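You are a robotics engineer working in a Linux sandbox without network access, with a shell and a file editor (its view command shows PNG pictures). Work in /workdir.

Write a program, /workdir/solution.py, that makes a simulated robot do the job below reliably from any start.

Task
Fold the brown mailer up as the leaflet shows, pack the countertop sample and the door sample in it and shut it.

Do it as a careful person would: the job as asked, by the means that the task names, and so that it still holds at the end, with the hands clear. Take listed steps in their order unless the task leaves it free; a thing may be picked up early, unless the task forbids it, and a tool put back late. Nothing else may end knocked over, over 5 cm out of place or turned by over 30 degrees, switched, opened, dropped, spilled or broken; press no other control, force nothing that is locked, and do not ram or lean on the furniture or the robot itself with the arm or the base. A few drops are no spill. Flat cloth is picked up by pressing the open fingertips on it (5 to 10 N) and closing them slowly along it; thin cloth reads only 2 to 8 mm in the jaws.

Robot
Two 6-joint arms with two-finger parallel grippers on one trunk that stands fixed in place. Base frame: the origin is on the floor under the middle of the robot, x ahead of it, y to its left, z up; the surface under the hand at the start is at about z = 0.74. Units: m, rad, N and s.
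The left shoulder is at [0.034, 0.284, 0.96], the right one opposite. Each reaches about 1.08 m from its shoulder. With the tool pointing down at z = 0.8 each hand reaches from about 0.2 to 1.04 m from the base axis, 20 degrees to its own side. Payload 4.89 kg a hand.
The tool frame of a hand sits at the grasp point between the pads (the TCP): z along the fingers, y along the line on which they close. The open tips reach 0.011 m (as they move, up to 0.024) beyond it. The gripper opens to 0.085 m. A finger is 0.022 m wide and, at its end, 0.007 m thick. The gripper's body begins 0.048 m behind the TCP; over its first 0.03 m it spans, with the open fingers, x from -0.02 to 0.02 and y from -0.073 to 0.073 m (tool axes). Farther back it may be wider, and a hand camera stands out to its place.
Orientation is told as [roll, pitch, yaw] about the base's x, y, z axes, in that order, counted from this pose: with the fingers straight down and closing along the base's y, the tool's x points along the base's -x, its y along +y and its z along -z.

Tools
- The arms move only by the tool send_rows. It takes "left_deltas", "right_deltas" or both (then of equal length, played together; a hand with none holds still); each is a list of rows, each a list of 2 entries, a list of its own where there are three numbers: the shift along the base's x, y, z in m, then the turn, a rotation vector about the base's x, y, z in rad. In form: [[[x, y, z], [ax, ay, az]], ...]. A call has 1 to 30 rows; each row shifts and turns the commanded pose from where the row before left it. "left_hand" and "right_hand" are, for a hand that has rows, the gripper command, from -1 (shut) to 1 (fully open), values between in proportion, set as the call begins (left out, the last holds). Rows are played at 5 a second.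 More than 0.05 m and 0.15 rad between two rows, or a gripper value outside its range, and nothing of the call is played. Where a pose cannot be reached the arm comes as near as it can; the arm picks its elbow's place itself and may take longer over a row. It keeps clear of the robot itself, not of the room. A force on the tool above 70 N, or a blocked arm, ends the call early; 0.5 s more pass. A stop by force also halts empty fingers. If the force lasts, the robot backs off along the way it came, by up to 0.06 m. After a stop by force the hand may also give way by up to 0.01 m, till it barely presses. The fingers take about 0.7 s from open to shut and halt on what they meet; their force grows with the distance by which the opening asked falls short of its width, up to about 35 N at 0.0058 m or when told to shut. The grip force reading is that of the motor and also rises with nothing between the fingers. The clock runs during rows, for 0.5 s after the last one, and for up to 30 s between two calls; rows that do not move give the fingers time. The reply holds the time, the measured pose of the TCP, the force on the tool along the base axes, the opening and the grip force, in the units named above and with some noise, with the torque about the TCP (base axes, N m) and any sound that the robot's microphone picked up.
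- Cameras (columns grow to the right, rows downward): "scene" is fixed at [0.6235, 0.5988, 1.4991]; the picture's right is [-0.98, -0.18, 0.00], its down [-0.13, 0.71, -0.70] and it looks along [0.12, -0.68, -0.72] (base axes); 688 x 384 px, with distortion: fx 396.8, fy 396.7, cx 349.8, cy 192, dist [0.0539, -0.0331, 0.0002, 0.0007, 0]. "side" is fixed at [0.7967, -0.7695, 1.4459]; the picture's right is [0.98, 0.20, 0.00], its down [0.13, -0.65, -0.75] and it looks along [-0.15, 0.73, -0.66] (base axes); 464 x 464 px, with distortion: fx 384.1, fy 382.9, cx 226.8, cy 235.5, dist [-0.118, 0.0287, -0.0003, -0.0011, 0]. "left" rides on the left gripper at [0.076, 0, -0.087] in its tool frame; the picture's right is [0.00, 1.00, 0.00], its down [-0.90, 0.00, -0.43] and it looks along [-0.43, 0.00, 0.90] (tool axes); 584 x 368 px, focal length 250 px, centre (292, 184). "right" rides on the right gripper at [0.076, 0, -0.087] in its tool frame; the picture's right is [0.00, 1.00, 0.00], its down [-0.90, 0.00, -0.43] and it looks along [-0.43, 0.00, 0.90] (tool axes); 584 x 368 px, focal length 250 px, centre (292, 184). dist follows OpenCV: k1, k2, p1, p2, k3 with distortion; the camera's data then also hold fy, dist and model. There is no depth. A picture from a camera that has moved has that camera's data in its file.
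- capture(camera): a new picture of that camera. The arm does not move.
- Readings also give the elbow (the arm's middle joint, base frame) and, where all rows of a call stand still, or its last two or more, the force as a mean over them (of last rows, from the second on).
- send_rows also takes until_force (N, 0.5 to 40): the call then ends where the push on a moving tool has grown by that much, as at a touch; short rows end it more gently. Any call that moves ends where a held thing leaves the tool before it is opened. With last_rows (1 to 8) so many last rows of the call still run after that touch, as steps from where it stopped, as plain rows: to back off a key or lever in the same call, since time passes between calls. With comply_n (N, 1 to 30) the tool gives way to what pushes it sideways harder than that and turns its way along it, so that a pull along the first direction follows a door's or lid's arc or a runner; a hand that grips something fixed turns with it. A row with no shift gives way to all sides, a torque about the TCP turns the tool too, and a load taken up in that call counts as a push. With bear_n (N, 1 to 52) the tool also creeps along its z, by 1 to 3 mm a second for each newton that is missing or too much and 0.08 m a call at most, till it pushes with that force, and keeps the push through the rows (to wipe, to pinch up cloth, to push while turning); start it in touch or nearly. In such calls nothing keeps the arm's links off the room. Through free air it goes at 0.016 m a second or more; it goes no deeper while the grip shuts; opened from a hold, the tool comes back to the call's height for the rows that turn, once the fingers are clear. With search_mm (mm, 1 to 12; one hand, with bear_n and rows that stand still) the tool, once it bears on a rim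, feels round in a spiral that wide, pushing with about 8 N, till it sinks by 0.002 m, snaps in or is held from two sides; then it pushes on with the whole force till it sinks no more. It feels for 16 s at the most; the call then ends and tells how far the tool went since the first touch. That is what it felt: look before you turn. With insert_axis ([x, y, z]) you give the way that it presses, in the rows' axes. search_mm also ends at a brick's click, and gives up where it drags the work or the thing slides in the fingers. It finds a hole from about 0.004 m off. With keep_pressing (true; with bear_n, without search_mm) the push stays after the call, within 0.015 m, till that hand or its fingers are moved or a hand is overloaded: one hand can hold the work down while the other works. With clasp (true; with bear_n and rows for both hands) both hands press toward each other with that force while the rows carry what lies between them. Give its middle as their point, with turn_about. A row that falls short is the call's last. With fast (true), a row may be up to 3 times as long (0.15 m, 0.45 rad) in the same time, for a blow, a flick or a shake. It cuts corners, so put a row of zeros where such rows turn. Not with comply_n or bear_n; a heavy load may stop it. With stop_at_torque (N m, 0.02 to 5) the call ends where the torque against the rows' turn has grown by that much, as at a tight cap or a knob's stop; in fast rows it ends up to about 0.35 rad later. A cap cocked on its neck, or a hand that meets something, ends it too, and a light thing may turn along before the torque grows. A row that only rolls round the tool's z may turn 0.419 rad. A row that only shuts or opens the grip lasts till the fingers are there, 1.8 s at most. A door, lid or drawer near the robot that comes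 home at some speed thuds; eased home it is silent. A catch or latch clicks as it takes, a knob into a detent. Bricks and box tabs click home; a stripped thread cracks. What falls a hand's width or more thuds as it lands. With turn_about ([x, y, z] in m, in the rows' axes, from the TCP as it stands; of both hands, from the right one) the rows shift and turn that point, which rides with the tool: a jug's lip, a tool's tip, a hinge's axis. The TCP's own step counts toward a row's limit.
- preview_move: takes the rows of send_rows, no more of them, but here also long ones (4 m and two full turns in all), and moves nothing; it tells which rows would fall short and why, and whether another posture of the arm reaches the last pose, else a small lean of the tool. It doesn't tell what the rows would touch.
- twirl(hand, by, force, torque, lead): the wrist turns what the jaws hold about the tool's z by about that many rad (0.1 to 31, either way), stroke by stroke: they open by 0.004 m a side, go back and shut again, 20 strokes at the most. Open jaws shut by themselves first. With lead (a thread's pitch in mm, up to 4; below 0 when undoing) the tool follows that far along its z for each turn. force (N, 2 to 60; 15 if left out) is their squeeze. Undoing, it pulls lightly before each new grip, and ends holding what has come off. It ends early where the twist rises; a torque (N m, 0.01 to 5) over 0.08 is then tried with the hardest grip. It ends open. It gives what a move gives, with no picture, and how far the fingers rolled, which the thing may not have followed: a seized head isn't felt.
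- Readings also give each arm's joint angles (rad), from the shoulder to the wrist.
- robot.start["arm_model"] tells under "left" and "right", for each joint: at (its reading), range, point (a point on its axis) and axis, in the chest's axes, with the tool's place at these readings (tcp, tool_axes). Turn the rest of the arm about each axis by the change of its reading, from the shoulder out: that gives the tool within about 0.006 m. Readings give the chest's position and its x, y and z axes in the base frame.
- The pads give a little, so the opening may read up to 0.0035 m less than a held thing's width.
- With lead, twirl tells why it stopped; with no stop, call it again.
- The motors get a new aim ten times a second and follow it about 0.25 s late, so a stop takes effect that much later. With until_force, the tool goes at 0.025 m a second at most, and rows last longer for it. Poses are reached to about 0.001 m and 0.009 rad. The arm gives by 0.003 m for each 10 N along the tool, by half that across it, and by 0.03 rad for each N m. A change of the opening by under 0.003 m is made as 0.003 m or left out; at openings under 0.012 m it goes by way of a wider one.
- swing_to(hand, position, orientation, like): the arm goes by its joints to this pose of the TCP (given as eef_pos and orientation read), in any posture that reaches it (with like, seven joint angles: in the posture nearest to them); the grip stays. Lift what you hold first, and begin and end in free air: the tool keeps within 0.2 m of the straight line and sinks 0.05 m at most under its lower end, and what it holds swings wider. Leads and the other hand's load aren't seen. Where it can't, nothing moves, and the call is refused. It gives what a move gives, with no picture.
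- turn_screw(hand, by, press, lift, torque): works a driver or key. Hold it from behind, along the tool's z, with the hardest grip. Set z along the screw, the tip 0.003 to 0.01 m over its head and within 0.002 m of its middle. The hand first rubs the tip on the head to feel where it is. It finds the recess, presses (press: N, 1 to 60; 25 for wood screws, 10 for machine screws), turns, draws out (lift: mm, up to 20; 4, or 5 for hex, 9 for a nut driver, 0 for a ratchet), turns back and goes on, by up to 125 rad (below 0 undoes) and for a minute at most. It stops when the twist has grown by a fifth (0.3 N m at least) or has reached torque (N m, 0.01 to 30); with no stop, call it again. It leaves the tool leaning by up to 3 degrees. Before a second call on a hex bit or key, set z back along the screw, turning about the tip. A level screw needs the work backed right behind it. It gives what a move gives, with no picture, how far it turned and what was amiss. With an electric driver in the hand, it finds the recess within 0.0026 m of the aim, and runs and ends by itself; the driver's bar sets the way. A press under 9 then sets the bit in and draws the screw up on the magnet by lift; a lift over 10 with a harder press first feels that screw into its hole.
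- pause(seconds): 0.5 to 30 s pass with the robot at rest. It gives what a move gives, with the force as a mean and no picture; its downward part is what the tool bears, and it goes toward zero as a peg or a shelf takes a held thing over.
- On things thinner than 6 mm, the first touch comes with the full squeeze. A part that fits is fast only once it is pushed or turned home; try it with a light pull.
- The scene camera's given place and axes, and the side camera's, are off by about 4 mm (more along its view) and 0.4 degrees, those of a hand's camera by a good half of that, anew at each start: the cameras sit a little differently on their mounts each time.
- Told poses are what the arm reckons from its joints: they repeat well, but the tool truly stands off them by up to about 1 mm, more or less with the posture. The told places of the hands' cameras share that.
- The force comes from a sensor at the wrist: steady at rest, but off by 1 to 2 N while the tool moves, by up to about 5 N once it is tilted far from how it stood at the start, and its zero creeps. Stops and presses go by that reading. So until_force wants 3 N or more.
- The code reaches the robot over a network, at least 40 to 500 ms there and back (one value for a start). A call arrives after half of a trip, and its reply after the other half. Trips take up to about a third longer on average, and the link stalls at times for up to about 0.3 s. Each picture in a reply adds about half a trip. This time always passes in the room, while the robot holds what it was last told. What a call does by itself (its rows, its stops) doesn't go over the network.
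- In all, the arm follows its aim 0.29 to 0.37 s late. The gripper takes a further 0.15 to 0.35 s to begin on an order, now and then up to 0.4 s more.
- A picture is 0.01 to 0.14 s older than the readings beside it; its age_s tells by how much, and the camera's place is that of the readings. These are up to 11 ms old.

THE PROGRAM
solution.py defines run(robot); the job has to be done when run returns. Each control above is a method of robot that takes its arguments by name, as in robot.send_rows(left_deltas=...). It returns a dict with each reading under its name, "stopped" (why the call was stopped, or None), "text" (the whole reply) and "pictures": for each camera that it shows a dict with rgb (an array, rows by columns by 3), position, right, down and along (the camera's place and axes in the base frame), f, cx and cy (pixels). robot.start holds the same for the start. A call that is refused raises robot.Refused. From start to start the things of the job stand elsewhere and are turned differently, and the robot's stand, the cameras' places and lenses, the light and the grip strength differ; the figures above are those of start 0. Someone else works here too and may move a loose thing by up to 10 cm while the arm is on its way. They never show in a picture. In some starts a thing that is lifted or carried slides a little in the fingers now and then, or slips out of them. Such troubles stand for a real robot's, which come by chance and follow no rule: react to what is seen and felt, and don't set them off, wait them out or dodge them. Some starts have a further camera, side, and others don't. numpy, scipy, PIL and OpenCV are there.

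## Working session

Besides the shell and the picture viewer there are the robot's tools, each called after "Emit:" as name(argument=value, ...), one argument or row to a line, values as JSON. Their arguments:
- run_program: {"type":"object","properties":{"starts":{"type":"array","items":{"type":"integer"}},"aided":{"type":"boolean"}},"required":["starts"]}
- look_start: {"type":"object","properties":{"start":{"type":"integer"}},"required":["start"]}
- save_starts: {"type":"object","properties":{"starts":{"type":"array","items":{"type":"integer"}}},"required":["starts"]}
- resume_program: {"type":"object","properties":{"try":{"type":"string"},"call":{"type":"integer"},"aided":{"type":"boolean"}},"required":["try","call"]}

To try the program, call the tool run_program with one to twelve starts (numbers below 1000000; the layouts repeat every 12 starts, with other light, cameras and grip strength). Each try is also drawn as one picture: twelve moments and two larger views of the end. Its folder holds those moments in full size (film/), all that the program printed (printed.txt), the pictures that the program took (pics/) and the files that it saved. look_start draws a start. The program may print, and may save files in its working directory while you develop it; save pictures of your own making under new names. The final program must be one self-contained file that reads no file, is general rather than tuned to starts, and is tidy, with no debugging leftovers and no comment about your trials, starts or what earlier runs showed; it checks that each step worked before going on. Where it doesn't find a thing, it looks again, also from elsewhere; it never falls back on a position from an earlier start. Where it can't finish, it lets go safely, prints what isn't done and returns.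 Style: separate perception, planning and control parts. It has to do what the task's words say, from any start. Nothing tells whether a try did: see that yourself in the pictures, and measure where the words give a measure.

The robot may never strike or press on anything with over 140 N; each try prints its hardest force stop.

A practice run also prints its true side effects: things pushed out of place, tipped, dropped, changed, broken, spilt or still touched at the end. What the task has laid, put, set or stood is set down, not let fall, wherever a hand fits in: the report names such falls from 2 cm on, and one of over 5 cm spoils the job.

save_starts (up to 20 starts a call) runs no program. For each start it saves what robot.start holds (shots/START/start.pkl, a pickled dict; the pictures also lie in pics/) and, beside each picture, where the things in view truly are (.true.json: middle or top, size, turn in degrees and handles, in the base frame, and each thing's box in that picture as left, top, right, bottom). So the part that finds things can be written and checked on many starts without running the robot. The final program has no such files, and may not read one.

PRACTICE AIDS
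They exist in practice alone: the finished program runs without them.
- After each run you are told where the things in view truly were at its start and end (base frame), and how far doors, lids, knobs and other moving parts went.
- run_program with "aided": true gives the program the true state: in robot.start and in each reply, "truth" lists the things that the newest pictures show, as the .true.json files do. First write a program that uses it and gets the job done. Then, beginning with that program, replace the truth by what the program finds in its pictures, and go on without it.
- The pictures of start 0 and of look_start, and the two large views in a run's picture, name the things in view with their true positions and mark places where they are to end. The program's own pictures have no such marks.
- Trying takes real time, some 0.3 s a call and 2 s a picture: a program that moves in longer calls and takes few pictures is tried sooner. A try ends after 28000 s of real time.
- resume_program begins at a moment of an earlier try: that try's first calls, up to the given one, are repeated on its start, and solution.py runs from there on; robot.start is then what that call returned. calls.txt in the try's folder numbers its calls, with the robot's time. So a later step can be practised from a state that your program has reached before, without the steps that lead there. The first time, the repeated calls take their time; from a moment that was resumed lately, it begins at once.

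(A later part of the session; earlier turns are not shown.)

View /workdir/v/blank.png

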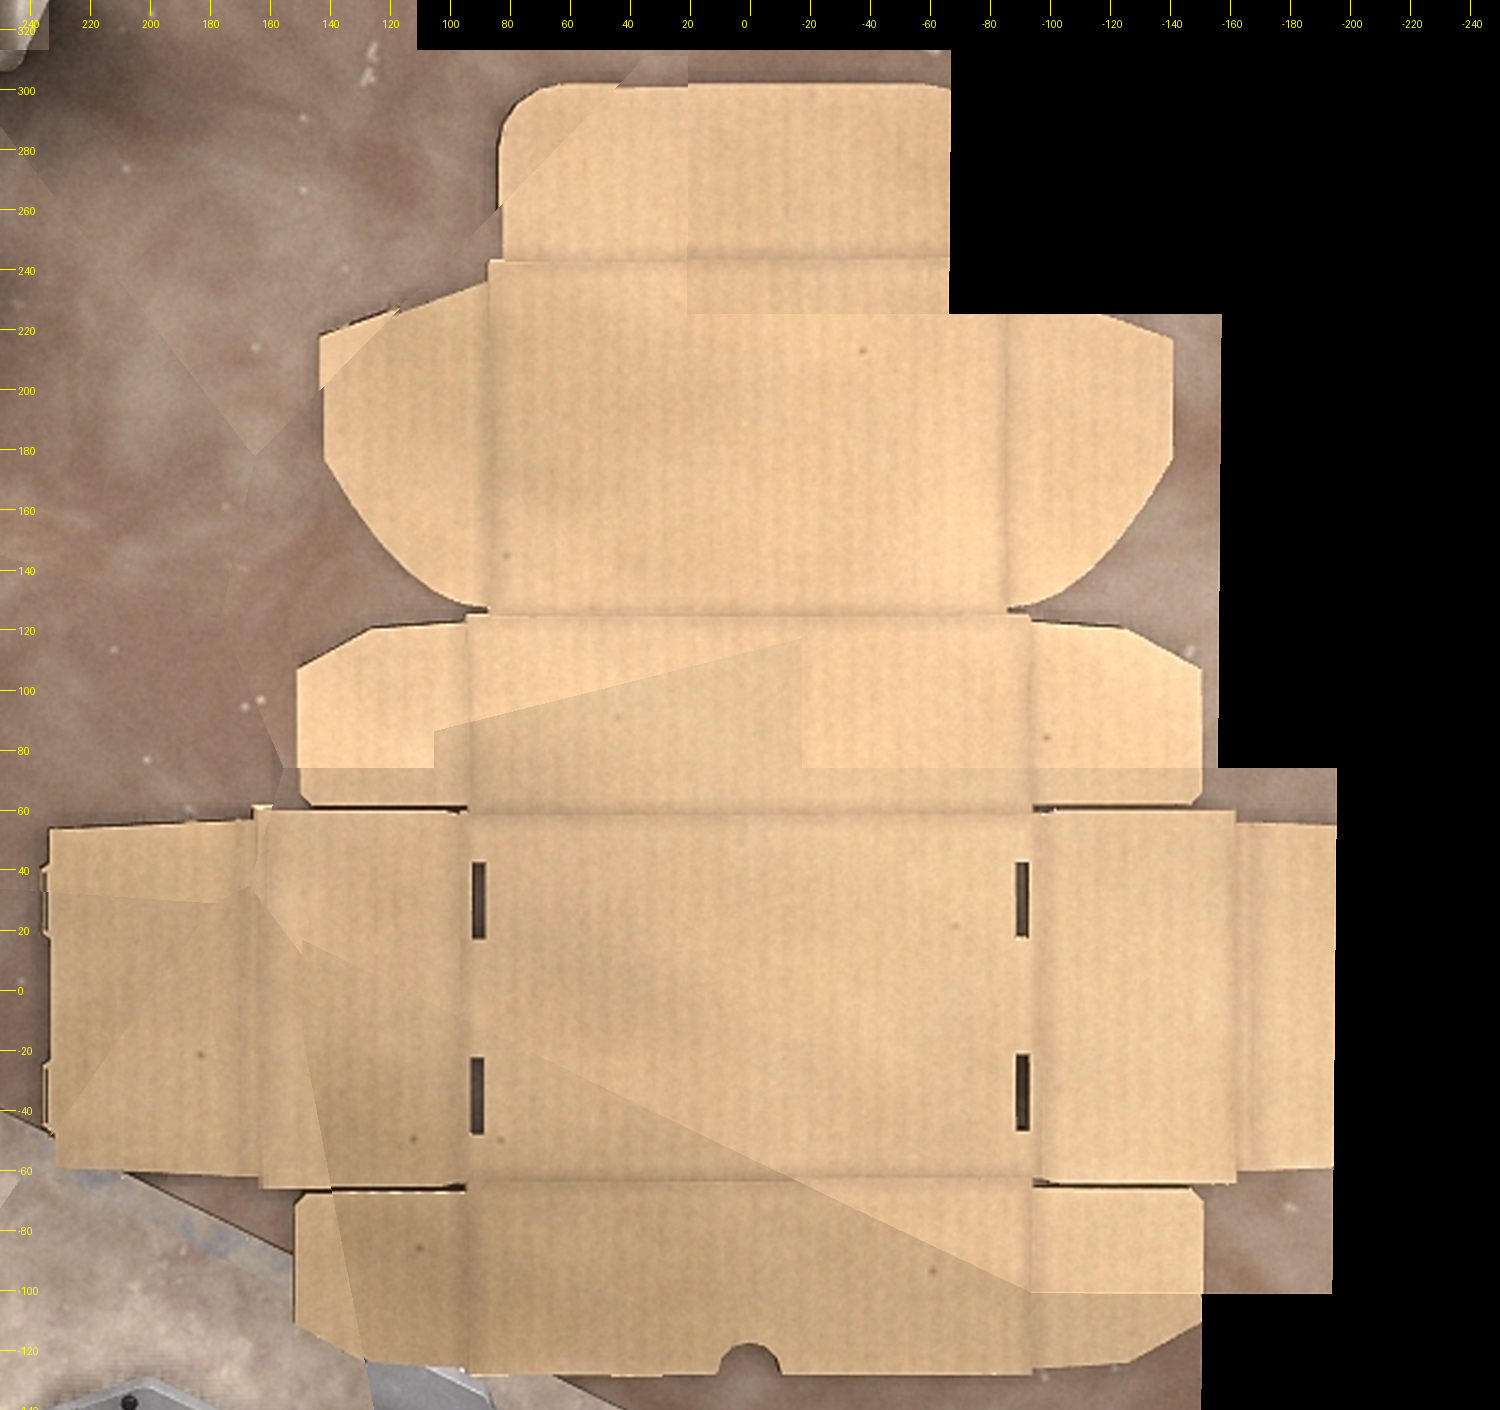

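```bash
cd /workdir; python3 -c "import mujoco" 2>&1; python3 -c "import matplotlib" 2>&1; pip list 2>/dev/null; which gcc g++ cc; cat > dev/base.py <<'E'
import numpy as np, cv2, time
from scipy.spatial.transform import Rotation as Rot
np.set_printoptions(precision=4,suppress=True,linewidth=200)
R0=np.diag([-1.,1.,-1.])
D=np.pi/180
def rpy2R(o): return Rot.from_euler('xyz',o).as_matrix()@R0
def R2rpy(R): return Rot.from_matrix(R@R0).as_euler('xyz')
def rz(a): return Rot.from_rotvec([0,0,a]).as_matrix()
def ry(a): return Rot.from_rotvec([0,a,0]).as_matrix()
def rx(a): return Rot.from_rotvec([a,0,0]).as_matrix()
def V(*a): return np.array(a,float)
H=('left','right')
SHORT={'left':'L','right':'R','front':'F','back':'B','inner':'i','outer':'o','wall':'w','top':'t','ear':'e','lid':'lid','wing':'wg'}
class B:
    def __init__(s,robot):
        s.r=robot; s.last=robot.start
        if 'left_eef_pos' not in s.last: s.last=robot.pause(seconds=0.5)
        s.sync(); s.things={}; s.note(robot.start); s.note(s.last)
    def sync(s,hs=H):
        if not hasattr(s,'p'): s.p={}; s.R={}
        for h in hs:
            s.p[h]=np.array(s.last[h+'_eef_pos']); s.R[h]=rpy2R(s.last[h+'_orientation'])
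    def note(s,r):
        t=r.get('truth') or []
        if isinstance(t,dict): t=t.get('things',[])
        s.cur={x['name']:x for x in t}; s.things.update(s.cur)
    def frame(s):
        m=s.things['brown mailer']; s.yaw=(m['yaw']+90)*D; s.M=rz(s.yaw); s.o=V(m['centre'][0],m['centre'][1],0.74)
    def W(s,u,v,z): return s.o+s.M@V(u,v,z)/1000
    def L(s,p): return s.M.T@(np.array(p)-s.o)*1000
    def angles(s):
        o=[]
        for n,t in s.cur.items():
            if 'now' in t and n.startswith('brown mailer'): o.append(''.join(SHORT.get(w,w) for w in n.split()[2:])+'=%.0f'%t['now'])
        m=s.cur.get('brown mailer')
        return ' '.join(sorted(o))+(' | %s %s t%s'%(m['centre'],m['yaw'],m['tilt']) if m else '')
    def look(s,*cams,tag=''):
        for c in cams or ('scene',):
            r=s.r.capture(camera=c); s.note(r)
        print('  look',tag,s.angles())
    def show(s,h,tag=''):
        r=s.last
        print('%s t=%.1f %s tcp=%s F=%s T=%s op=%.4f'%(tag,r['time'],h[0],np.round(s.L(r[h+'_eef_pos']),1),np.round(s.M.T@np.array(r[h+'_wrist_force']),1),np.round(s.M.T@np.array(r[h+'_ft_torque']),2),r[h+'_opening']), s.angles())
    def play(s,paths,grip=None,step=0.045,ast=0.14,**kw):
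        """paths: hand -> list of (p,R), equal length"""
        rows={h:[] for h in paths}; cur={h:(s.p[h],s.R[h]) for h in paths}
        for k in range(len(next(iter(paths.values())))):
            dw={}; n=1
            for h in paths:
                p,R=paths[h][k]; d=np.array(p)-cur[h][0]; w=Rot.from_matrix(R@cur[h][1].T).as_rotvec(); dw[h]=(d,w); cur[h]=(np.array(p,float),R)
                n=max(n,int(np.ceil(max(np.linalg.norm(d)/step,np.linalg.norm(w)/ast))))
            for h in paths: rows[h]+=[[(dw[h][0]/n).tolist(),(dw[h][1]/n).tolist()]]*n
        N=len(next(iter(rows.values())))
        for i in range(0,N,30):
            a={h+'_deltas':rows[h][i:i+30] for h in rows}
            for h,g in (grip or {}).items(): a[h+'_hand']=g
            s.last=s.r.send_rows(**a,**kw); s.note(s.last)
            if s.last['stopped']:
                print('STOP',s.last['stopped']); s.sync(list(paths)); return s.last
        for h in paths: s.p[h],s.R[h]=cur[h]
        for h in paths:
            e=np.linalg.norm(s.p[h]-s.last[h+'_eef_pos'])
            if e>0.01: print('SHORT',h,e,[l for l in s.last['text'].split('\n') if not l.split(':')[0].replace('left_','').replace('right_','') in ('eef_pos','orientation','wrist_force','ft_torque','opening','finger_force','joint angles','elbow','chest position','chest axes','time')])
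        return s.last
    def go(s,h,p,R=None,grip=None,**kw):
        return s.play({h:[(p,s.R[h] if R is None else R)]},grip=None if grip is None else {h:grip},**kw)
    def tip(s,h,uvz,R=None,off=(0,0,0.024),**kw):
        R=s.R[h] if R is None else R
        return s.go(h,s.W(*uvz)-R@V(*off),R,**kw)
    def still(s,h,n=3,grip=None,**kw):
        return s.play({h:[(s.p[h],s.R[h])]*n},grip=None if grip is None else {h:grip},**kw)
E
cat > dev/e3.py <<'E'
def run(robot):
    b=B(robot); b.frame()
    print(type(robot.start['truth']), b.angles())
    RR=b.M@rx(25*D)@rz(0)@R0
    b.tip('right',(25,-60,60),RR,grip=-1)
    b.tip('right',(25,-60,15))
    b.tip('right',(25,-60,-10),until_force=5); b.show('right','touch'); print(b.last['text'])
    b.still('right',5,bear_n=15,keep_pressing=True); b.show('right','press'); b.sync(['right']);print(b.last['text'])
    RL=b.M@R0
    b.tip('left',(-145,55,80),RL,grip=-1); b.show('left')
    b.tip('left',(-145,55,12)); b.show('left')
    b.tip('left',(-145,55,-10),until_force=4); b.show('left','table')
    b.still('left'); b.show('left')
    b.go('left',b.p['left']+V(0,0,0.0012)); b.still('left'); b.show('left')
    b.go('left',b.p['left']+b.M@V(0.015,0,0),until_force=5,step=0.002); b.show('left','edge')
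    b.still('left'); b.show('left')
    b.look('scene','left')
    p0=b.L(b.p['left'])
    for a in (5,10,20,30,45,60):
        q=p0+V(64.5*(1-np.cos(a*D))+0.5,0,64.5*np.sin(a*D))
        b.go('left',b.W(*q),step=0.003); b.show('left','a=%d'%a); b.show('right')
        if a in (10,30,60): b.look('scene')
    b.go('left',b.p['left']+b.M@V(-0.04,0,0),step=0.01); b.look('scene')
    robot.pause(seconds=5); b.look('scene')
E
cat dev/base.py dev/e3.py > solution.py
```

```text
Traceback (most recent call last):
  File "<string>", line 1, in <module>
    import matplotlib
ModuleNotFoundError: No module named 'matplotlib'which: no gcc in (/usr/local/sbin:/usr/local/bin:/usr/sbin:/usr/bin:/sbin:/bin)
which: no g++ in (/usr/local/sbin:/usr/local/bin:/usr/sbin:/usr/bin:/sbin:/bin)
which: no cc in (/usr/local/sbin:/usr/local/bin:/usr/sbin:/usr/bin:/sbin:/bin)
```

Emit:
run_program(
  starts=[5],
  aided=true,
)

```text
start 5: the program ran to its end; ended at 44 s after 27 calls; force stops 0; side effects: sample box is still touched; picture: runs/004_start5/film.png
truly, at the start (base frame, m): brown mailer middle [0.743, 0.166, 0.741], turned -92.0 degrees; countertop sample middle [0.886, -0.089, 0.749], turned 101.0 degrees; brown mailer inside top [0.747, 0.166, 0.743], turned -92.0 degrees; door sample middle [0.8, -0.234, 0.749], turned -53.0 degrees; brown mailer left front ear middle [0.656, 0.292, 0.741], turned to -0.0 degrees (shut 90.0, open 0.0); brown mailer front wall middle [0.65, 0.17, 0.741], turned to 0.0 degrees (shut 90.0, open 0.0); brown mailer left outer wall middle [0.748, 0.297, 0.741], turned to 0.0 degrees (shut 90.0, open 0.0); brown mailer left wall top middle [0.75, 0.333, 0.741], turned to 0.0 degrees (shut 90.0, open 0.0); filter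 bowl middle [0.74, -0.5, 0.846], turned -90.0 degrees; brown mailer left inner wall middle [0.751, 0.368, 0.741], turned to 0.0 degrees (shut 90.0, open 0.0); brown mailer right front ear middle [0.646, 0.047, 0.741], turned to -0.0 degrees (shut 90.0, open 0.0); brown mailer right inner wall middle [0.735, -0.036, 0.741], turned to 0.0 degrees (shut 90.0, open 0.0); white insert cup middle [0.645, 0.51, 0.773], turned -92.0 degrees; brown mailer left back ear middle [0.841, 0.285, 0.741], turned to 0.0 degrees (shut 90.0, open 0.0); brown mailer right outer wall middle [0.738, 0.035, 0.741], turned to 0.0 degrees (shut 90.0, open 0.0); brown mailer back wall middle [0.837, 0.162, 0.741], turned to -0.0 degrees (shut 90.0, open 0.0)
truly, at the end (base frame, m): brown mailer middle [0.746, 0.169, 0.741], turned -93.0 degrees; countertop sample middle [0.886, -0.089, 0.749], turned 101.0 degrees; brown mailer inside top [0.75, 0.169, 0.743], turned -93.0 degrees; door sample middle [0.8, -0.234, 0.749], turned -53.0 degrees; brown mailer right outer wall middle [0.739, 0.038, 0.742], turned to 0.0 degrees (shut 90.0, open 0.0); brown mailer right back ear middle [0.832, 0.042, 0.742], turned to 0.0 degrees (shut 90.0, open 0.0); brown mailer back wall middle [0.84, 0.164, 0.741], turned to 0.0 degrees (shut 90.0, open 0.0); brown mailer right wall top middle [0.737, 0.002, 0.742], turned to -0.0 degrees (shut 90.0, open 0.0); brown mailer front wall middle [0.652, 0.173, 0.742], turned to 0.0 degrees (shut 90.0, open 0.0); brown mailer left front ear middle [0.659, 0.296, 0.742], turned to 0.0 degrees (shut 90.0, open 0.0); brown mailer right front ear middle [0.647, 0.051, 0.742], turned to 0.0 degrees (shut 90.0, open 0.0); brown mailer right inner wall middle [0.736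, -0.033, 0.742], turned to -0.0 degrees (shut 90.0, open 0.0); brown mailer right lid wing middle [0.927, 0.048, 0.742], turned to 0.0 degrees (shut 90.0, open 0.0); brown mailer lid middle [0.932, 0.159, 0.742], turned to -0.0 degrees (shut 90.0, open 0.0); brown mailer left outer wall middle [0.752, 0.3, 0.742], turned to 0.0 degrees (shut 90.0, open 0.0); brown mailer left wall top middle [0.754, 0.335, 0.742], turned to -0.0 degrees (shut 90.0, open 0.0)
truly, parts that move: brown mailer left front ear turns from 90 (shut) to 0 (open) degrees: -0 at the start, -0 to -0 on the way, 0 at the end; brown mailer front wall turns from 90 (shut) to 0 (open) degrees: 0 at the start, 0 to 0 on the way, 0 at the end; brown mailer left outer wall turns from 90 (shut) to 0 (open) degrees: 0 at the start, 0 to 0 on the way, 0 at the end; brown mailer left wall top turns from 90 (shut) to 0 (open) degrees: 0 at the start, 0 to 0 on the way, -0 at the end; brown mailer left inner wall turns from 90 (shut) to 0 (open) degrees: 0 at the start, 0 to 0 on the way, 0 at the end; brown mailer right front ear turns from 90 (shut) to 0 (open) degrees: -0 at the start, -0 to -0 on the way, 0 at the end; brown mailer right inner wall turns from 90 (shut) to 0 (open) degrees: 0 at the start, 0 to 0 on the way, -0 at the end; brown mailer left back ear turns from 90 (shut) to 0 (open) degrees: 0 at the start, 0 to 0 on the way, 0 at the end
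-0.01] op=0.0000 Bw=0 Fw=0 LFe=0 Low=0 Lwt=-0 RBe=0 RFe=0 Riw=-0 Rlidwg=0 Row=0 Rwt=-0 lid=-0 | [0.746, 0.169, 0.741] -93.0 t0
 t=25.9 r tcp=[ 26.3 -66.8  25.6] F=[ 0.8 -2.7 15.2] T=[-0.1  -0.03 -0.04] op=0.0000 Bw=0 Fw=0 LFe=0 Low=0 Lwt=-0 RBe=0 RFe=0 Riw=-0 Rlidwg=0 Row=0 Rwt=-0 lid=-0 | [0.746, 0.169, 0.741] -93.0 t0
  look  Bw=0 Fw=0 LFe=0 Low=0 Lwt=-0 RBe=0 RFe=0 Riw=-0 Rlidwg=0 Row=0 Rwt=-0 lid=-0 | [0.746, 0.169, 0.741] -93.0 t0
a=20 t=28.2 l tcp=[-131.2   55.2   47.2] F=[ 0.2 -0.6 -0.1] T=[ 0.1   0.04 -0.01] op=0.0000 Bw=0 Fw=0 LFe=0 Low=0 Lwt=-0 RBe=0 RFe=0 Riw=-0 Rlidwg=0 Row=0 Rwt=-0 lid=-0 | [0.746, 0.169, 0.741] -93.0 t0
 t=28.2 r tcp=[ 26.3 -66.8  25.6] F=[ 0.5 -2.6 15.2] T=[-0.12 -0.08 -0.07] op=0.0000 Bw=0 Fw=0 LFe=0 Low=0 Lwt=-0 RBe=0 RFe=0 Riw=-0 Rlidwg=0 Row=0 Rwt=-0 lid=-0 | [0.746, 0.169, 0.741] -93.0 t0
a=30 t=30.0 l tcp=[-126.    55.4   56.8] F=[ 0.7 -0.2  0.6] T=[ 0.03  0.1  -0.03] op=0.0000 Bw=0 Fw=0 LFe=0 Low=0 Lwt=-0 RBe=0 RFe=0 Riw=-0 Rlidwg=0 Row=0 Rwt=-0 lid=-0 | [0.746, 0.169, 0.741] -93.0 t0
 t=30.0 r tcp=[ 26.3 -66.7  25.6] F=[ 0.4 -2.5 15.1] T=[-0.12 -0.08 -0.06] op=0.0000 Bw=0 Fw=0 LFe=0 Low=0 Lwt=-0 RBe=0 RFe=0 Riw=-0 Rlidwg=0 Row=0 Rwt=-0 lid=-0 | [0.746, 0.169, 0.741] -93.0 t0
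  look  Bw=0 Fw=0 LFe=0 Low=0 Lwt=-0 RBe=0 RFe=0 Riw=-0 Rlidwg=0 Row=0 Rwt=-0 lid=-0 | [0.746, 0.169, 0.741] -93.0 t0
a=45 t=32.6 l tcp=[-115.4   54.8   70.8] F=[ 0.4 -0.3  0.4] T=[ 0.05  0.07 -0.01] op=0.0000 Bw=0 Fw=0 LFe=0 Low=0 Lwt=-0 RBe=0 RFe=0 Riw=-0 Rlidwg=0 Row=0 Rwt=-0 lid=-0 | [0.746, 0.169, 0.741] -93.0 t0
 t=32.6 r tcp=[ 26.3 -66.7  25.6] F=[ 0.7 -2.3 14.9] T=[-0.12 -0.06 -0.05] op=0.0000 Bw=0 Fw=0 LFe=0 Low=0 Lwt=-0 RBe=0 RFe=0 Riw=-0 Rlidwg=0 Row=0 Rwt=-0 lid=-0 | [0.746, 0.169, 0.741] -93.0 t0
a=60 t=34.8 l tcp=[-102.6   54.4   80.3] F=[ 0.8 -1.4  0.2] T=[ 0.19  0.13 -0.01] op=0.0000 Bw=0 Fw=0 LFe=0 Low=0 Lwt=-0 RBe=0 RFe=0 Riw=-0 Rlidwg=0 Row=0 Rwt=-0 lid=-0 | [0.746, 0.169, 0.741] -93.0 t0
 t=34.8 r tcp=[ 26.3 -66.7  25.6] F=[ 0.7 -2.2 14.9] T=[-0.1  -0.04 -0.03] op=0.0000 Bw=0 Fw=0 LFe=0 Low=0 Lwt=-0 RBe=0 RFe=0 Riw=-0 Rlidwg=0 Row=0 Rwt=-0 lid=-0 | [0.746, 0.169, 0.741] -93.0 t0
  look  Bw=0 Fw=0 LFe=0 Low=0 Lwt=-0 RBe=0 RFe=0 Riw=-0 Rlidwg=0 Row=0 Rwt=-0 lid=-0 | [0.746, 0.169, 0.741] -93.0 t0
  look  Bw=0 Fw=0 LFe=0 Low=0 Lwt=-0 RBe=0 RFe=0 Riw=-0 Rlidwg=0 Row=0 Rwt=-0 lid=-0 | [0.746, 0.169, 0.741] -93.0 t0
  look  Bw=0 Fw=0 LFe=0 Low=0 Lwt=-0 RBe=0 RFe=0 Riw=-0 Rlidwg=0 Row=0 Rwt=-0 lid=-0 | [0.746, 0.169, 0.741] -93.0 t0
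```

View /workdir/runs/004_start5/film.png

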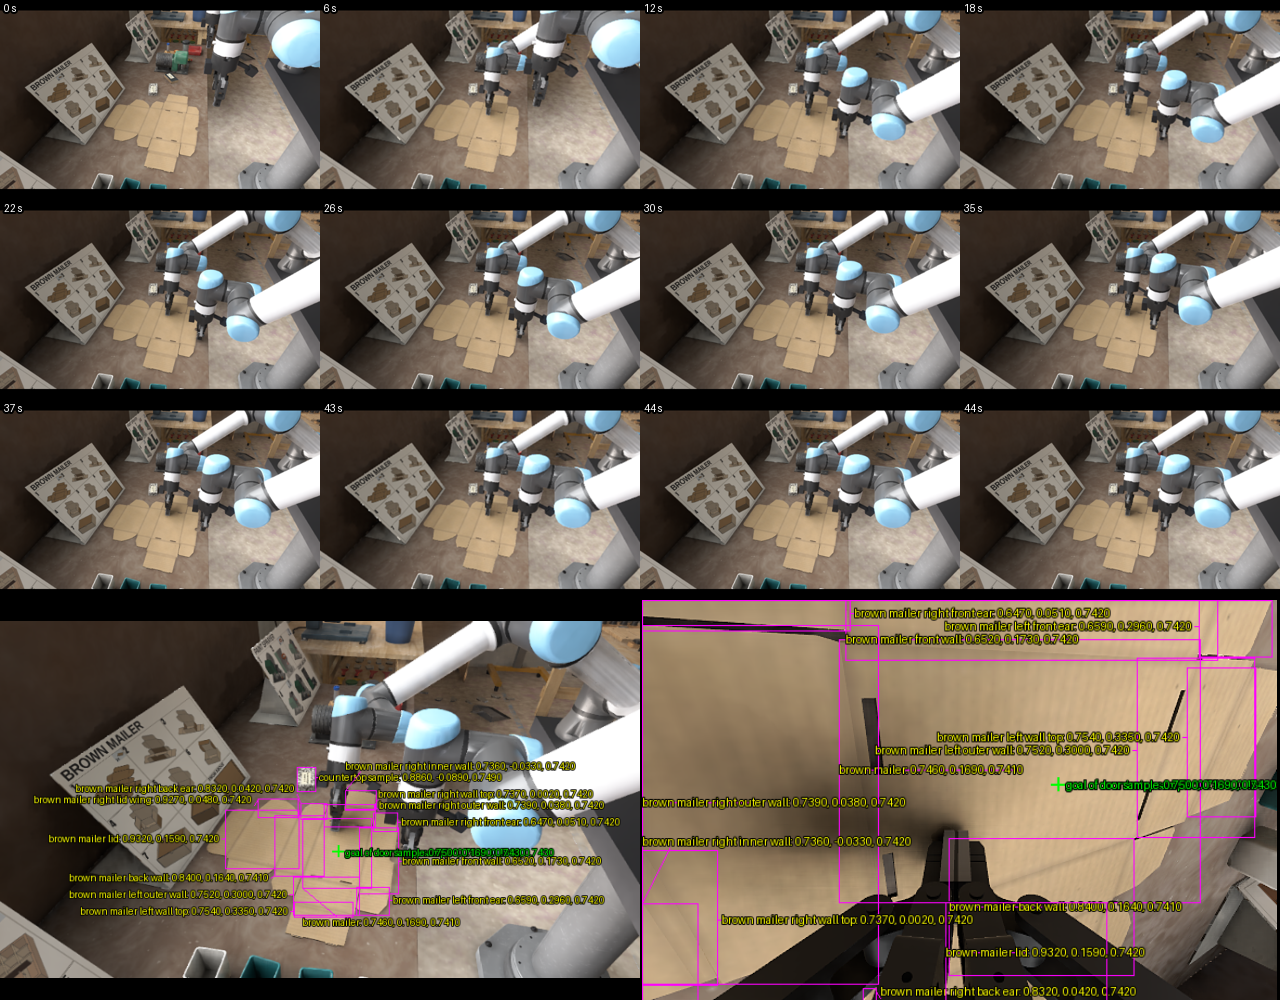

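```bash
cd /workdir; python3 - <<'E'
s=open('dev/base.py').read()
s=s.replace("H=('left','right')\n","""H=('left','right')
_log=open('log.txt','w')
def print(*a):
    _log.write(' '.join(str(x) for x in a)+'\\n'); _log.flush()
""")
s=s.replace("o.append(''.join(SHORT.get(w,w) for w in n.split()[2:])+'=%.0f'%t['now'])","""
                if abs(t['now'])>=0.5: o.append(''.join(SHORT.get(w,w) for w in n.split()[2:])+'=%.0f'%t['now'])""").replace("n.startswith('brown mailer'): \n","n.startswith('brown mailer'):\n")
s=s.replace("print('STOP',s.last['stopped'])","print('STOP',s.last['stopped'][:70])")
open('dev/base.py','w').write(s)
E
cat > dev/e3.py <<'E'
def run(robot):
    b=B(robot); b.frame(); b.look('scene')
    RR=b.M@rx(0*D)@rz(0)@R0
    b.tip('right',(35,-70,60),RR,grip=-1)
    b.tip('right',(35,-70,8))
    b.tip('right',(35,-70,-10),until_force=5); b.show('right','touch')
    b.go('right',b.p['right']+V(0,0,-0.008),step=0.002); b.show('right','press')
    RL=b.M@R0
    b.tip('left',(-145,70,80),RL,grip=-1); b.show('left')
    b.tip('left',(-145,70,8)); b.show('left')
    b.tip('left',(-145,70,-10),until_force=4); b.show('left','table')
    b.go('left',b.p['left']+V(0,0,0.0005)); b.show('left')
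    b.go('left',b.p['left']+b.M@V(0.015,0,0),until_force=4,step=0.002); b.show('left','edge')
    for k in range(2):
        b.go('left',b.p['left']+b.M@V(0.001,0,0)); b.show('left','pre')
    p0=b.L(b.p['left'])
    for a in (2,5,10,15,20,30,45,60):
        q=p0+V(64.5*(1-np.cos(a*D)),0,64.5*np.sin(a*D))
        b.go('left',b.W(*q),step=0.003); b.show('left','a=%d'%a)
    b.look('scene')
    b.go('left',b.p['left']+b.M@V(-0.04,0,0),step=0.01); b.show('left','released')
    b.last=robot.pause(seconds=5); b.note(b.last); b.show('left','later')
E
cat dev/base.py dev/e3.py > solution.py
```

```text
(no output)
```

Emit:
run_program(
  starts=[5],
  aided=true,
)

```text
start 5: the program ran to its end; ended at 42 s after 23 calls; force stops 0; side effects: sample box is still touched; picture: runs/005_start5/film.png
truly, at the start (base frame, m): brown mailer middle [0.743, 0.166, 0.741], turned -92.0 degrees; countertop sample middle [0.886, -0.089, 0.749], turned 101.0 degrees; brown mailer inside top [0.747, 0.166, 0.743], turned -92.0 degrees; door sample middle [0.8, -0.234, 0.749], turned -53.0 degrees; brown mailer left front ear middle [0.656, 0.292, 0.741], turned to -0.0 degrees (shut 90.0, open 0.0); brown mailer front wall middle [0.65, 0.17, 0.741], turned to 0.0 degrees (shut 90.0, open 0.0); brown mailer left outer wall middle [0.748, 0.297, 0.741], turned to 0.0 degrees (shut 90.0, open 0.0); brown mailer left wall top middle [0.75, 0.333, 0.741], turned to 0.0 degrees (shut 90.0, open 0.0); filter bowl middle [0.74, -0.5, 0.846], turned -90.0 degrees; brown mailer left inner wall middle [0.751, 0.368, 0.741], turned to 0.0 degrees (shut 90.0, open 0.0); brown mailer right front ear middle [0.646, 0.047, 0.741], turned to -0.0 degrees (shut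 90.0, open 0.0); brown mailer right inner wall middle [0.735, -0.036, 0.741], turned to 0.0 degrees (shut 90.0, open 0.0); white insert cup middle [0.645, 0.51, 0.773], turned -92.0 degrees; brown mailer left back ear middle [0.841, 0.285, 0.741], turned to 0.0 degrees (shut 90.0, open 0.0); brown mailer right outer wall middle [0.738, 0.035, 0.741], turned to 0.0 degrees (shut 90.0, open 0.0); brown mailer back wall middle [0.837, 0.162, 0.741], turned to -0.0 degrees (shut 90.0, open 0.0)
truly, at the end (base frame, m): brown mailer middle [0.75, 0.166, 0.741], turned -94.0 degrees; countertop sample middle [0.886, -0.089, 0.749], turned 101.0 degrees; brown mailer inside top [0.754, 0.166, 0.743], turned -94.0 degrees; door sample middle [0.8, -0.234, 0.749], turned -53.0 degrees; brown mailer right outer wall middle [0.741, 0.035, 0.741], turned to 0.0 degrees (shut 90.0, open 0.0); brown mailer right back ear middle [0.834, 0.037, 0.742], turned to 0.0 degrees (shut 90.0, open 0.0); brown mailer back wall middle [0.844, 0.159, 0.741], turned to 0.0 degrees (shut 90.0, open 0.0); brown mailer right wall top middle [0.739, -0.001, 0.741], turned to -0.0 degrees (shut 90.0, open 0.0); brown mailer left front ear middle [0.666, 0.294, 0.742], turned to 0.0 degrees (shut 90.0, open 0.0); brown mailer front wall middle [0.657, 0.172, 0.741], turned to 0.0 degrees (shut 90.0, open 0.0); brown mailer right front ear middle [0.649, 0.05, 0.742], turned to 0.0 degrees (shut 90.0, open 0.0); brown mailer right inner wall middle [0.736, -0.036, 0.741], turned to -0.0 degrees (shut 90.0, open 0.0); brown mailer right lid wing middle [0.929, 0.042, 0.742], turned to 0.0 degrees (shut 90.0, open 0.0); brown mailer lid middle [0.936, 0.153, 0.741], turned to -0.0 degrees (shut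 90.0, open 0.0); brown mailer left outer wall middle [0.759, 0.297, 0.741], turned to -0.0 degrees (shut 90.0, open 0.0); brown mailer left wall top middle [0.762, 0.332, 0.741], turned to -0.0 degrees (shut 90.0, open 0.0)
truly, parts that move: brown mailer left front ear turns from 90 (shut) to 0 (open) degrees: -0 at the start, -0 to -0 on the way, 0 at the end; brown mailer front wall turns from 90 (shut) to 0 (open) degrees: 0 at the start, 0 to 0 on the way, 0 at the end; brown mailer left outer wall turns from 90 (shut) to 0 (open) degrees: 0 at the start, 0 to 0 on the way, -0 at the end; brown mailer left wall top turns from 90 (shut) to 0 (open) degrees: 0 at the start, 0 to 0 on the way, -0 at the end; brown mailer left inner wall turns from 90 (shut) to 0 (open) degrees: 0 at the start, 0 to 0 on the way, 0 at the end; brown mailer right front ear turns from 90 (shut) to 0 (open) degrees: -0 at the start, -0 to -0 on the way, 0 at the end; brown mailer right inner wall turns from 90 (shut) to 0 (open) degrees: 0 at the start, 0 to 0 on the way, -0 at the end; brown mailer left back ear turns from 90 (shut) to 0 (open) degrees: 0 at the start, 0 to 0 on the way, 0 at the end
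```

```bash
cd /workdir; d=$(ls -d runs/* | tail -1); ls $d; cat $d/log.txt
```

```text
calls.txt
film
film.png
log.txt
pics
printed.txt
solution.py
  look   | [0.743, 0.166, 0.741] -92.0 t0
STOP stopped in row 1 (right hand): the force on the tool changed by as muc
touch t=6.5 r tcp=[ 35.2 -69.8  27.6] F=[-0.   0.1  1.4] T=[-0.05 -0.02  0.02] op=0.0000  | [0.743, 0.166, 0.741] -92.0 t0
press t=8.5 r tcp=[ 35.2 -69.8  27.3] F=[-3.5 -2.6 14.7] T=[-0.09  0.12  0.03] op=0.0000  | [0.743, 0.166, 0.741] -92.0 t0
 t=10.9 l tcp=[-145.7   69.9  104.3] F=[ 0.4 -0.6  0.4] T=[0.11 0.07 0.01] op=0.0000  | [0.743, 0.166, 0.741] -92.0 t0
 t=12.4 l tcp=[-145.9   69.4   32.3] F=[ 0.6 -0.7  0.1] T=[0.11 0.1  0.  ] op=0.0000  | [0.743, 0.166, 0.741] -92.0 t0
STOP stopped in row 1 (left hand): the force on the tool changed by as much
table t=14.0 l tcp=[-145.5   69.7   23.9] F=[ 0.8 -0.6  1. ] T=[0.05 0.06 0.02] op=0.0000  | [0.743, 0.166, 0.741] -92.0 t0
 t=15.3 l tcp=[-145.5   69.7   23.9] F=[ 0.2 -0.8  0.6] T=[0.13 0.05 0.03] op=0.0000  | [0.743, 0.166, 0.741] -92.0 t0
edge t=17.9 l tcp=[-130.6   69.9   24. ] F=[-1.   0.1  0.5] T=[0.03 0.01 0.  ] op=0.0000  | [0.748, 0.166, 0.742] -93.0 t0
pre t=19.0 l tcp=[-129.4   70.1   24.1] F=[-1.  -0.3  0.5] T=[ 0.07 -0.06 -0.01] op=0.0000  | [0.749, 0.166, 0.742] -94.0 t0
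pre t=20.2 l tcp=[-128.1   69.2   24.2] F=[-0.5  0.3  1. ] T=[0.06 0.06 0.01] op=0.0000  | [0.75, 0.166, 0.741] -94.0 t0
a=2 t=21.5 l tcp=[-128.3   69.5   26.3] F=[ 0.5 -0.3  0.3] T=[0.04 0.08 0.01] op=0.0000  | [0.75, 0.166, 0.741] -94.0 t0
a=5 t=22.9 l tcp=[-128.1   69.5   29.8] F=[ 0.4 -0.3  0.3] T=[0.03 0.07 0.  ] op=0.0000  | [0.75, 0.166, 0.741] -94.0 t0
a=10 t=24.3 l tcp=[-127.    69.6   35.5] F=[ 0.2 -0.4 -0.1] T=[ 0.05  0.05 -0.01] op=0.0000  | [0.75, 0.166, 0.741] -94.0 t0
a=15 t=25.7 l tcp=[-125.6   70.1   40.4] F=[0.4 0.  0.3] T=[ 0.01  0.07 -0.01] op=0.0000  | [0.75, 0.166, 0.741] -94.0 t0
a=20 t=27.1 l tcp=[-124.4   70.2   46.2] F=[ 0.4 -0.8  0. ] T=[ 0.13  0.07 -0.01] op=0.0000  | [0.75, 0.166, 0.741] -94.0 t0
a=30 t=28.9 l tcp=[-119.6   70.5   56.3] F=[ 0.5 -0.5 -0.4] T=[ 0.08  0.09 -0.02] op=0.0000  | [0.75, 0.166, 0.741] -94.0 t0
a=45 t=31.1 l tcp=[-109.    69.2   69.5] F=[ 0.1 -0.5 -0.2] T=[ 0.08  0.04 -0.03] op=0.0000  | [0.75, 0.166, 0.741] -94.0 t0
a=60 t=33.3 l tcp=[-96.1  69.8  79.5] F=[ 0.5 -0.4 -0.3] T=[ 0.05  0.1  -0.01] op=0.0000  | [0.75, 0.166, 0.741] -94.0 t0
  look   | [0.75, 0.166, 0.741] -94.0 t0
released t=35.6 l tcp=[-136.6   69.7   79.9] F=[ 0.1 -0.3  0.6] T=[ 0.05  0.05 -0.02] op=0.0000  | [0.75, 0.166, 0.741] -94.0 t0
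later t=41.5 l tcp=[-136.6   69.9   79.8] F=[ 0.7 -0.7  0.6] T=[ 0.09  0.12 -0.01] op=0.0000  | [0.75, 0.166, 0.741] -94.0 t0
```

```bash
cd /workdir; cat > dev/e3.py <<'E'
def run(robot):
    b=B(robot); b.frame(); b.look('scene')
    RR=b.M@rx(0*D)@rz(0)@R0
    b.tip('right',(100,-10,60),RR,off=(0,0,.011))
    b.tip('right',(100,-10,8),off=(0,0,.011))
    b.tip('right',(100,-10,-10),off=(0,0,.011),until_force=5); b.show('right','touch')
    b.go('right',b.p['right']+V(0,0,-0.010),step=0.002); b.show('right','press')
    RL=b.M@R0
    b.tip('left',(-145,30,80),RL,grip=-1); b.show('left')
    b.tip('left',(-145,30,8)); b.show('left')
    b.tip('left',(-145,30,-10),until_force=4); b.show('left','table')
    b.go('left',b.p['left']+V(0,0,0.0005)); b.show('left')
    b.go('left',b.p['left']+b.M@V(0.015,0,0),until_force=4,step=0.002); b.show('left','edge')
    for k in range(2):
        b.go('left',b.p['left']+b.M@V(0.001,0,0)); b.show('left','pre')
    p0=b.L(b.p['left'])
    for a in (2,5,10,15,20,30,45,60):
        q=p0+V(64.5*(1-np.cos(a*D)),0,64.5*np.sin(a*D))
        b.go('left',b.W(*q),step=0.003); b.show('left','a=%d'%a)
    b.look('scene')
    b.go('left',b.p['left']+b.M@V(-0.04,0,0),step=0.01); b.show('left','released')
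    b.last=robot.pause(seconds=5); b.note(b.last); b.show('left','later')
E
cat dev/base.py dev/e3.py > solution.py; cat > lg <<'E'
#!/bin/bash
d=$(ls -d /workdir/runs/* | tail -${1:-1} | head -1); echo $d; cat $d/log.txt
E
chmod +x lg
```

```text
(no output)
```

Emit:
run_program(
  starts=[5],
  aided=true,
)

```text
start 5: the program ran to its end; ended at 42 s after 23 calls; force stops 0; side effects: sample box right back ear is still touched; sample box right side is still touched; picture: runs/006_start5/film.png
truly, at the start (base frame, m): brown mailer middle [0.743, 0.166, 0.741], turned -92.0 degrees; countertop sample middle [0.886, -0.089, 0.749], turned 101.0 degrees; brown mailer inside top [0.747, 0.166, 0.743], turned -92.0 degrees; door sample middle [0.8, -0.234, 0.749], turned -53.0 degrees; brown mailer left front ear middle [0.656, 0.292, 0.741], turned to -0.0 degrees (shut 90.0, open 0.0); brown mailer front wall middle [0.65, 0.17, 0.741], turned to 0.0 degrees (shut 90.0, open 0.0); brown mailer left outer wall middle [0.748, 0.297, 0.741], turned to 0.0 degrees (shut 90.0, open 0.0); brown mailer left wall top middle [0.75, 0.333, 0.741], turned to 0.0 degrees (shut 90.0, open 0.0); filter bowl middle [0.74, -0.5, 0.846], turned -90.0 degrees; brown mailer left inner wall middle [0.751, 0.368, 0.741], turned to 0.0 degrees (shut 90.0, open 0.0); brown mailer right front ear middle [0.646, 0.047, 0.741], turned to -0.0 degrees (shut 90.0, open 0.0); brown mailer right inner wall middle [0.735, -0.036, 0.741], turned to 0.0 degrees (shut 90.0, open 0.0); white insert cup middle [0.645, 0.51, 0.773], turned -92.0 degrees; brown mailer left back ear middle [0.841, 0.285, 0.741], turned to 0.0 degrees (shut 90.0, open 0.0); brown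 mailer right outer wall middle [0.738, 0.035, 0.741], turned to 0.0 degrees (shut 90.0, open 0.0); brown mailer back wall middle [0.837, 0.162, 0.741], turned to -0.0 degrees (shut 90.0, open 0.0)
truly, at the end (base frame, m): brown mailer middle [0.752, 0.165, 0.741], turned -93.0 degrees; countertop sample middle [0.886, -0.089, 0.749], turned 101.0 degrees; brown mailer inside top [0.756, 0.165, 0.743], turned -93.0 degrees; door sample middle [0.8, -0.234, 0.749], turned -53.0 degrees; brown mailer back wall middle [0.846, 0.16, 0.741], turned to 0.0 degrees (shut 90.0, open 0.0); brown mailer right back ear middle [0.837, 0.037, 0.742], turned to 0.0 degrees (shut 90.0, open 0.0); brown mailer front wall middle [0.658, 0.171, 0.741], turned to -0.0 degrees (shut 90.0, open 0.0); brown mailer right outer wall middle [0.744, 0.034, 0.741], turned to 0.0 degrees (shut 90.0, open 0.0); brown mailer right wall top middle [0.742, -0.001, 0.741], turned to -0.0 degrees (shut 90.0, open 0.0); brown mailer lid middle [0.938, 0.154, 0.741], turned to -0.0 degrees (shut 90.0, open 0.0); brown mailer left front ear middle [0.666, 0.293, 0.742], turned to 0.0 degrees (shut 90.0, open 0.0); brown mailer right lid wing middle [0.932, 0.043, 0.742], turned to 0.0 degrees (shut 90.0, open 0.0); brown mailer right inner wall middle [0.74, -0.037, 0.741], turned to -0.0 degrees (shut 90.0, open 0.0); brown mailer right front ear middle [0.652, 0.048, 0.742], turned to 0.0 degrees (shut 90.0, open 0.0); brown mailer left back ear middle [0.852, 0.282, 0.742], turned to 0.0 degrees (shut 90.0, open 0.0); brown mailer left outer wall middle [0.759, 0.296, 0.741], turned to -0.0 degrees (shut 90.0, open 0.0)
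truly, parts that move: brown mailer left front ear turns from 90 (shut) to 0 (open) degrees: -0 at the start, -0 to -0 on the way, 0 at the end; brown mailer front wall turns from 90 (shut) to 0 (open) degrees: 0 at the start, 0 to 0 on the way, -0 at the end; brown mailer left outer wall turns from 90 (shut) to 0 (open) degrees: 0 at the start, 0 to 0 on the way, -0 at the end; brown mailer left wall top turns from 90 (shut) to 0 (open) degrees: 0 at the start, 0 to 0 on the way, 0 at the end; brown mailer left inner wall turns from 90 (shut) to 0 (open) degrees: 0 at the start, 0 to 0 on the way, 0 at the end; brown mailer right front ear turns from 90 (shut) to 0 (open) degrees: -0 at the start, -0 to -0 on the way, 0 at the end; brown mailer right inner wall turns from 90 (shut) to 0 (open) degrees: 0 at the start, 0 to 0 on the way, -0 at the end; brown mailer left back ear turns from 90 (shut) to 0 (open) degrees: 0 at the start, 0 to 0 on the way, 0 at the end
```

```bash
cd /workdir; ./lg
```

```text
/workdir/runs/006_start5
  look   | [0.743, 0.166, 0.741] -92.0 t0
SHORT right 0.05706786268776722 ['right hand out of reach, approached as far as the arm can: row 10 (row 10: joint 3 at its end (1 is at the shoulder); short by 0.013 m and 0.0 rad)', "right joints allow a turn about the tool's z of: [2.443, -3.491]"]
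SHORT right 0.056795954453509226 ["right joints allow a turn about the tool's z of: [2.443, -3.491]"]
SHORT right 0.05692857300809604 ["right joints allow a turn about the tool's z of: [2.443, -3.491]"]
touch t=6.5 r tcp=[ 73.3 -55.7  22. ] F=[-0.2 -0.  -0.2] T=[-0.03 -0.04 -0.01] op=0.0851  | [0.743, 0.166, 0.741] -92.0 t0
SHORT right 0.05799191054141934 ["right joints allow a turn about the tool's z of: [2.443, -3.491]"]
press t=8.8 r tcp=[ 73.1 -55.8  14.3] F=[-0.9 -0.1  5.7] T=[-0.11  0.02  0.01] op=0.0851  | [0.743, 0.166, 0.741] -92.0 t0
 t=11.3 l tcp=[-145.8   29.7  103.6] F=[ 0.5 -0.1 -0.3] T=[0.03 0.09 0.01] op=0.0000  | [0.743, 0.166, 0.741] -92.0 t0
 t=12.7 l tcp=[-145.    29.6   31.9] F=[ 1.  -0.5  0.9] T=[0.09 0.14 0.  ] op=0.0000  | [0.743, 0.166, 0.741] -92.0 t0
STOP stopped in row 1 (left hand): the force on the tool changed by as much
table t=14.3 l tcp=[-145.6   29.7   24.2] F=[ 0.7 -0.1  2. ] T=[-0.01  0.12  0.04] op=0.0000  | [0.743, 0.166, 0.742] -92.0 t0
 t=15.5 l tcp=[-144.6   29.9   24.1] F=[0.4 0.  0.5] T=[0.02 0.09 0.03] op=0.0000  | [0.743, 0.166, 0.741] -92.0 t0
edge t=18.1 l tcp=[-129.9   29.8   24.3] F=[-0.7 -0.1 -0.1] T=[ 0.04 -0.01  0.  ] op=0.0000  | [0.75, 0.165, 0.742] -93.0 t0
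pre t=19.3 l tcp=[-128.9   30.1   24.6] F=[-0.7 -0.3  0.1] T=[ 0.06 -0.04  0.  ] op=0.0000  | [0.751, 0.165, 0.742] -93.0 t0
pre t=20.5 l tcp=[-127.8   29.4   24.4] F=[-0.2  0.2  0.5] T=[ 0.03  0.08 -0.01] op=0.0000  | [0.752, 0.165, 0.742] -93.0 t0
a=2 t=21.7 l tcp=[-127.8   29.3   26.7] F=[ 0.3 -0.6  0. ] T=[ 0.09  0.06 -0.02] op=0.0000  | [0.752, 0.165, 0.742] -93.0 t0
a=5 t=23.1 l tcp=[-127.9   29.4   30.1] F=[ 0.5 -0.4  0.1] T=[ 0.07  0.09 -0.01] op=0.0000  | [0.752, 0.165, 0.742] -93.0 t0
a=10 t=24.5 l tcp=[-126.9   29.7   35.9] F=[ 0.6 -0.5  0.2] T=[0.08 0.12 0.  ] op=0.0000  | [0.752, 0.165, 0.742] -93.0 t0
a=15 t=25.9 l tcp=[-126.    29.8   40.5] F=[ 0.5 -0.2 -0.1] T=[ 0.03  0.06 -0.01] op=0.0000  | [0.752, 0.165, 0.742] -93.0 t0
a=20 t=27.3 l tcp=[-124.3   30.2   46.4] F=[-0.2 -0.9  0.4] T=[ 0.13  0.   -0.02] op=0.0000  | [0.752, 0.165, 0.742] -93.0 t0
a=30 t=29.1 l tcp=[-119.3   30.4   56.5] F=[ 0.7 -0.2 -0.1] T=[ 0.06  0.11 -0.01] op=0.0000  | [0.752, 0.165, 0.742] -93.0 t0
a=45 t=31.3 l tcp=[-109.2   29.9   69.2] F=[ 0.6 -0.1 -0.1] T=[ 0.02  0.09 -0.02] op=0.0000  | [0.752, 0.165, 0.742] -93.0 t0
a=60 t=33.5 l tcp=[-95.8  29.6  79.9] F=[ 0.3 -0.9  0.6] T=[ 0.14  0.05 -0.01] op=0.0000  | [0.752, 0.165, 0.742] -93.0 t0
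  look   | [0.752, 0.165, 0.742] -93.0 t0
released t=35.8 l tcp=[-135.7   29.5   79.7] F=[ 0.8 -0.4  0.5] T=[ 0.05  0.14 -0.02] op=0.0000  | [0.752, 0.165, 0.742] -93.0 t0
later t=41.6 l tcp=[-135.7   29.5   79.7] F=[ 0.8 -0.4  0.1] T=[ 0.05  0.15 -0.01] op=0.0000  | [0.752, 0.165, 0.741] -93.0 t0
```

```bash
cd /workdir; cat > dev/e3.py <<'E'
def run(robot):
    b=B(robot); b.frame(); b.look('scene')
    RR=b.M@rx(0*D)@rz(0)@R0
    b.tip('right',(100,-10,60),RR,off=(0,0,.011))
    b.tip('right',(100,-10,8),off=(0,0,.011))
    b.tip('right',(100,-10,-10),off=(0,0,.011),until_force=5); b.show('right','touch')
    b.go('right',b.p['right']+V(0,0,-0.010),step=0.002); b.show('right','press')
    RL=b.M@R0
    b.tip('left',(-145,30,80),RL,grip=-1); b.show('left')
    b.tip('left',(-145,30,8)); b.show('left')
    b.tip('left',(-145,30,-10),until_force=4); b.show('left','table')
    b.go('left',b.p['left']+V(0,0,0.0005)); b.show('left')
    b.go('left',b.p['left']+b.M@V(0.015,0,0),until_force=4,step=0.002); b.show('left','edge')
    for k in range(2):
        b.go('left',b.p['left']+b.M@V(0.001,0,0)); b.show('left','pre')
    p0=b.L(b.p['left'])
    for a in (2,5,10,15,20,30,45,60):
        q=p0+V(64.5*(1-np.cos(a*D)),0,64.5*np.sin(a*D))
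        b.go('left',b.W(*q),step=0.003); b.show('left','a=%d'%a)
    b.look('scene')
    b.go('left',b.p['left']+b.M@V(-0.04,0,0),step=0.01); b.show('left','released')
    b.last=robot.pause(seconds=5); b.note(b.last); b.show('left','later')
E
cat dev/base.py dev/e3.py > solution.py
```

```text
(no output)
```

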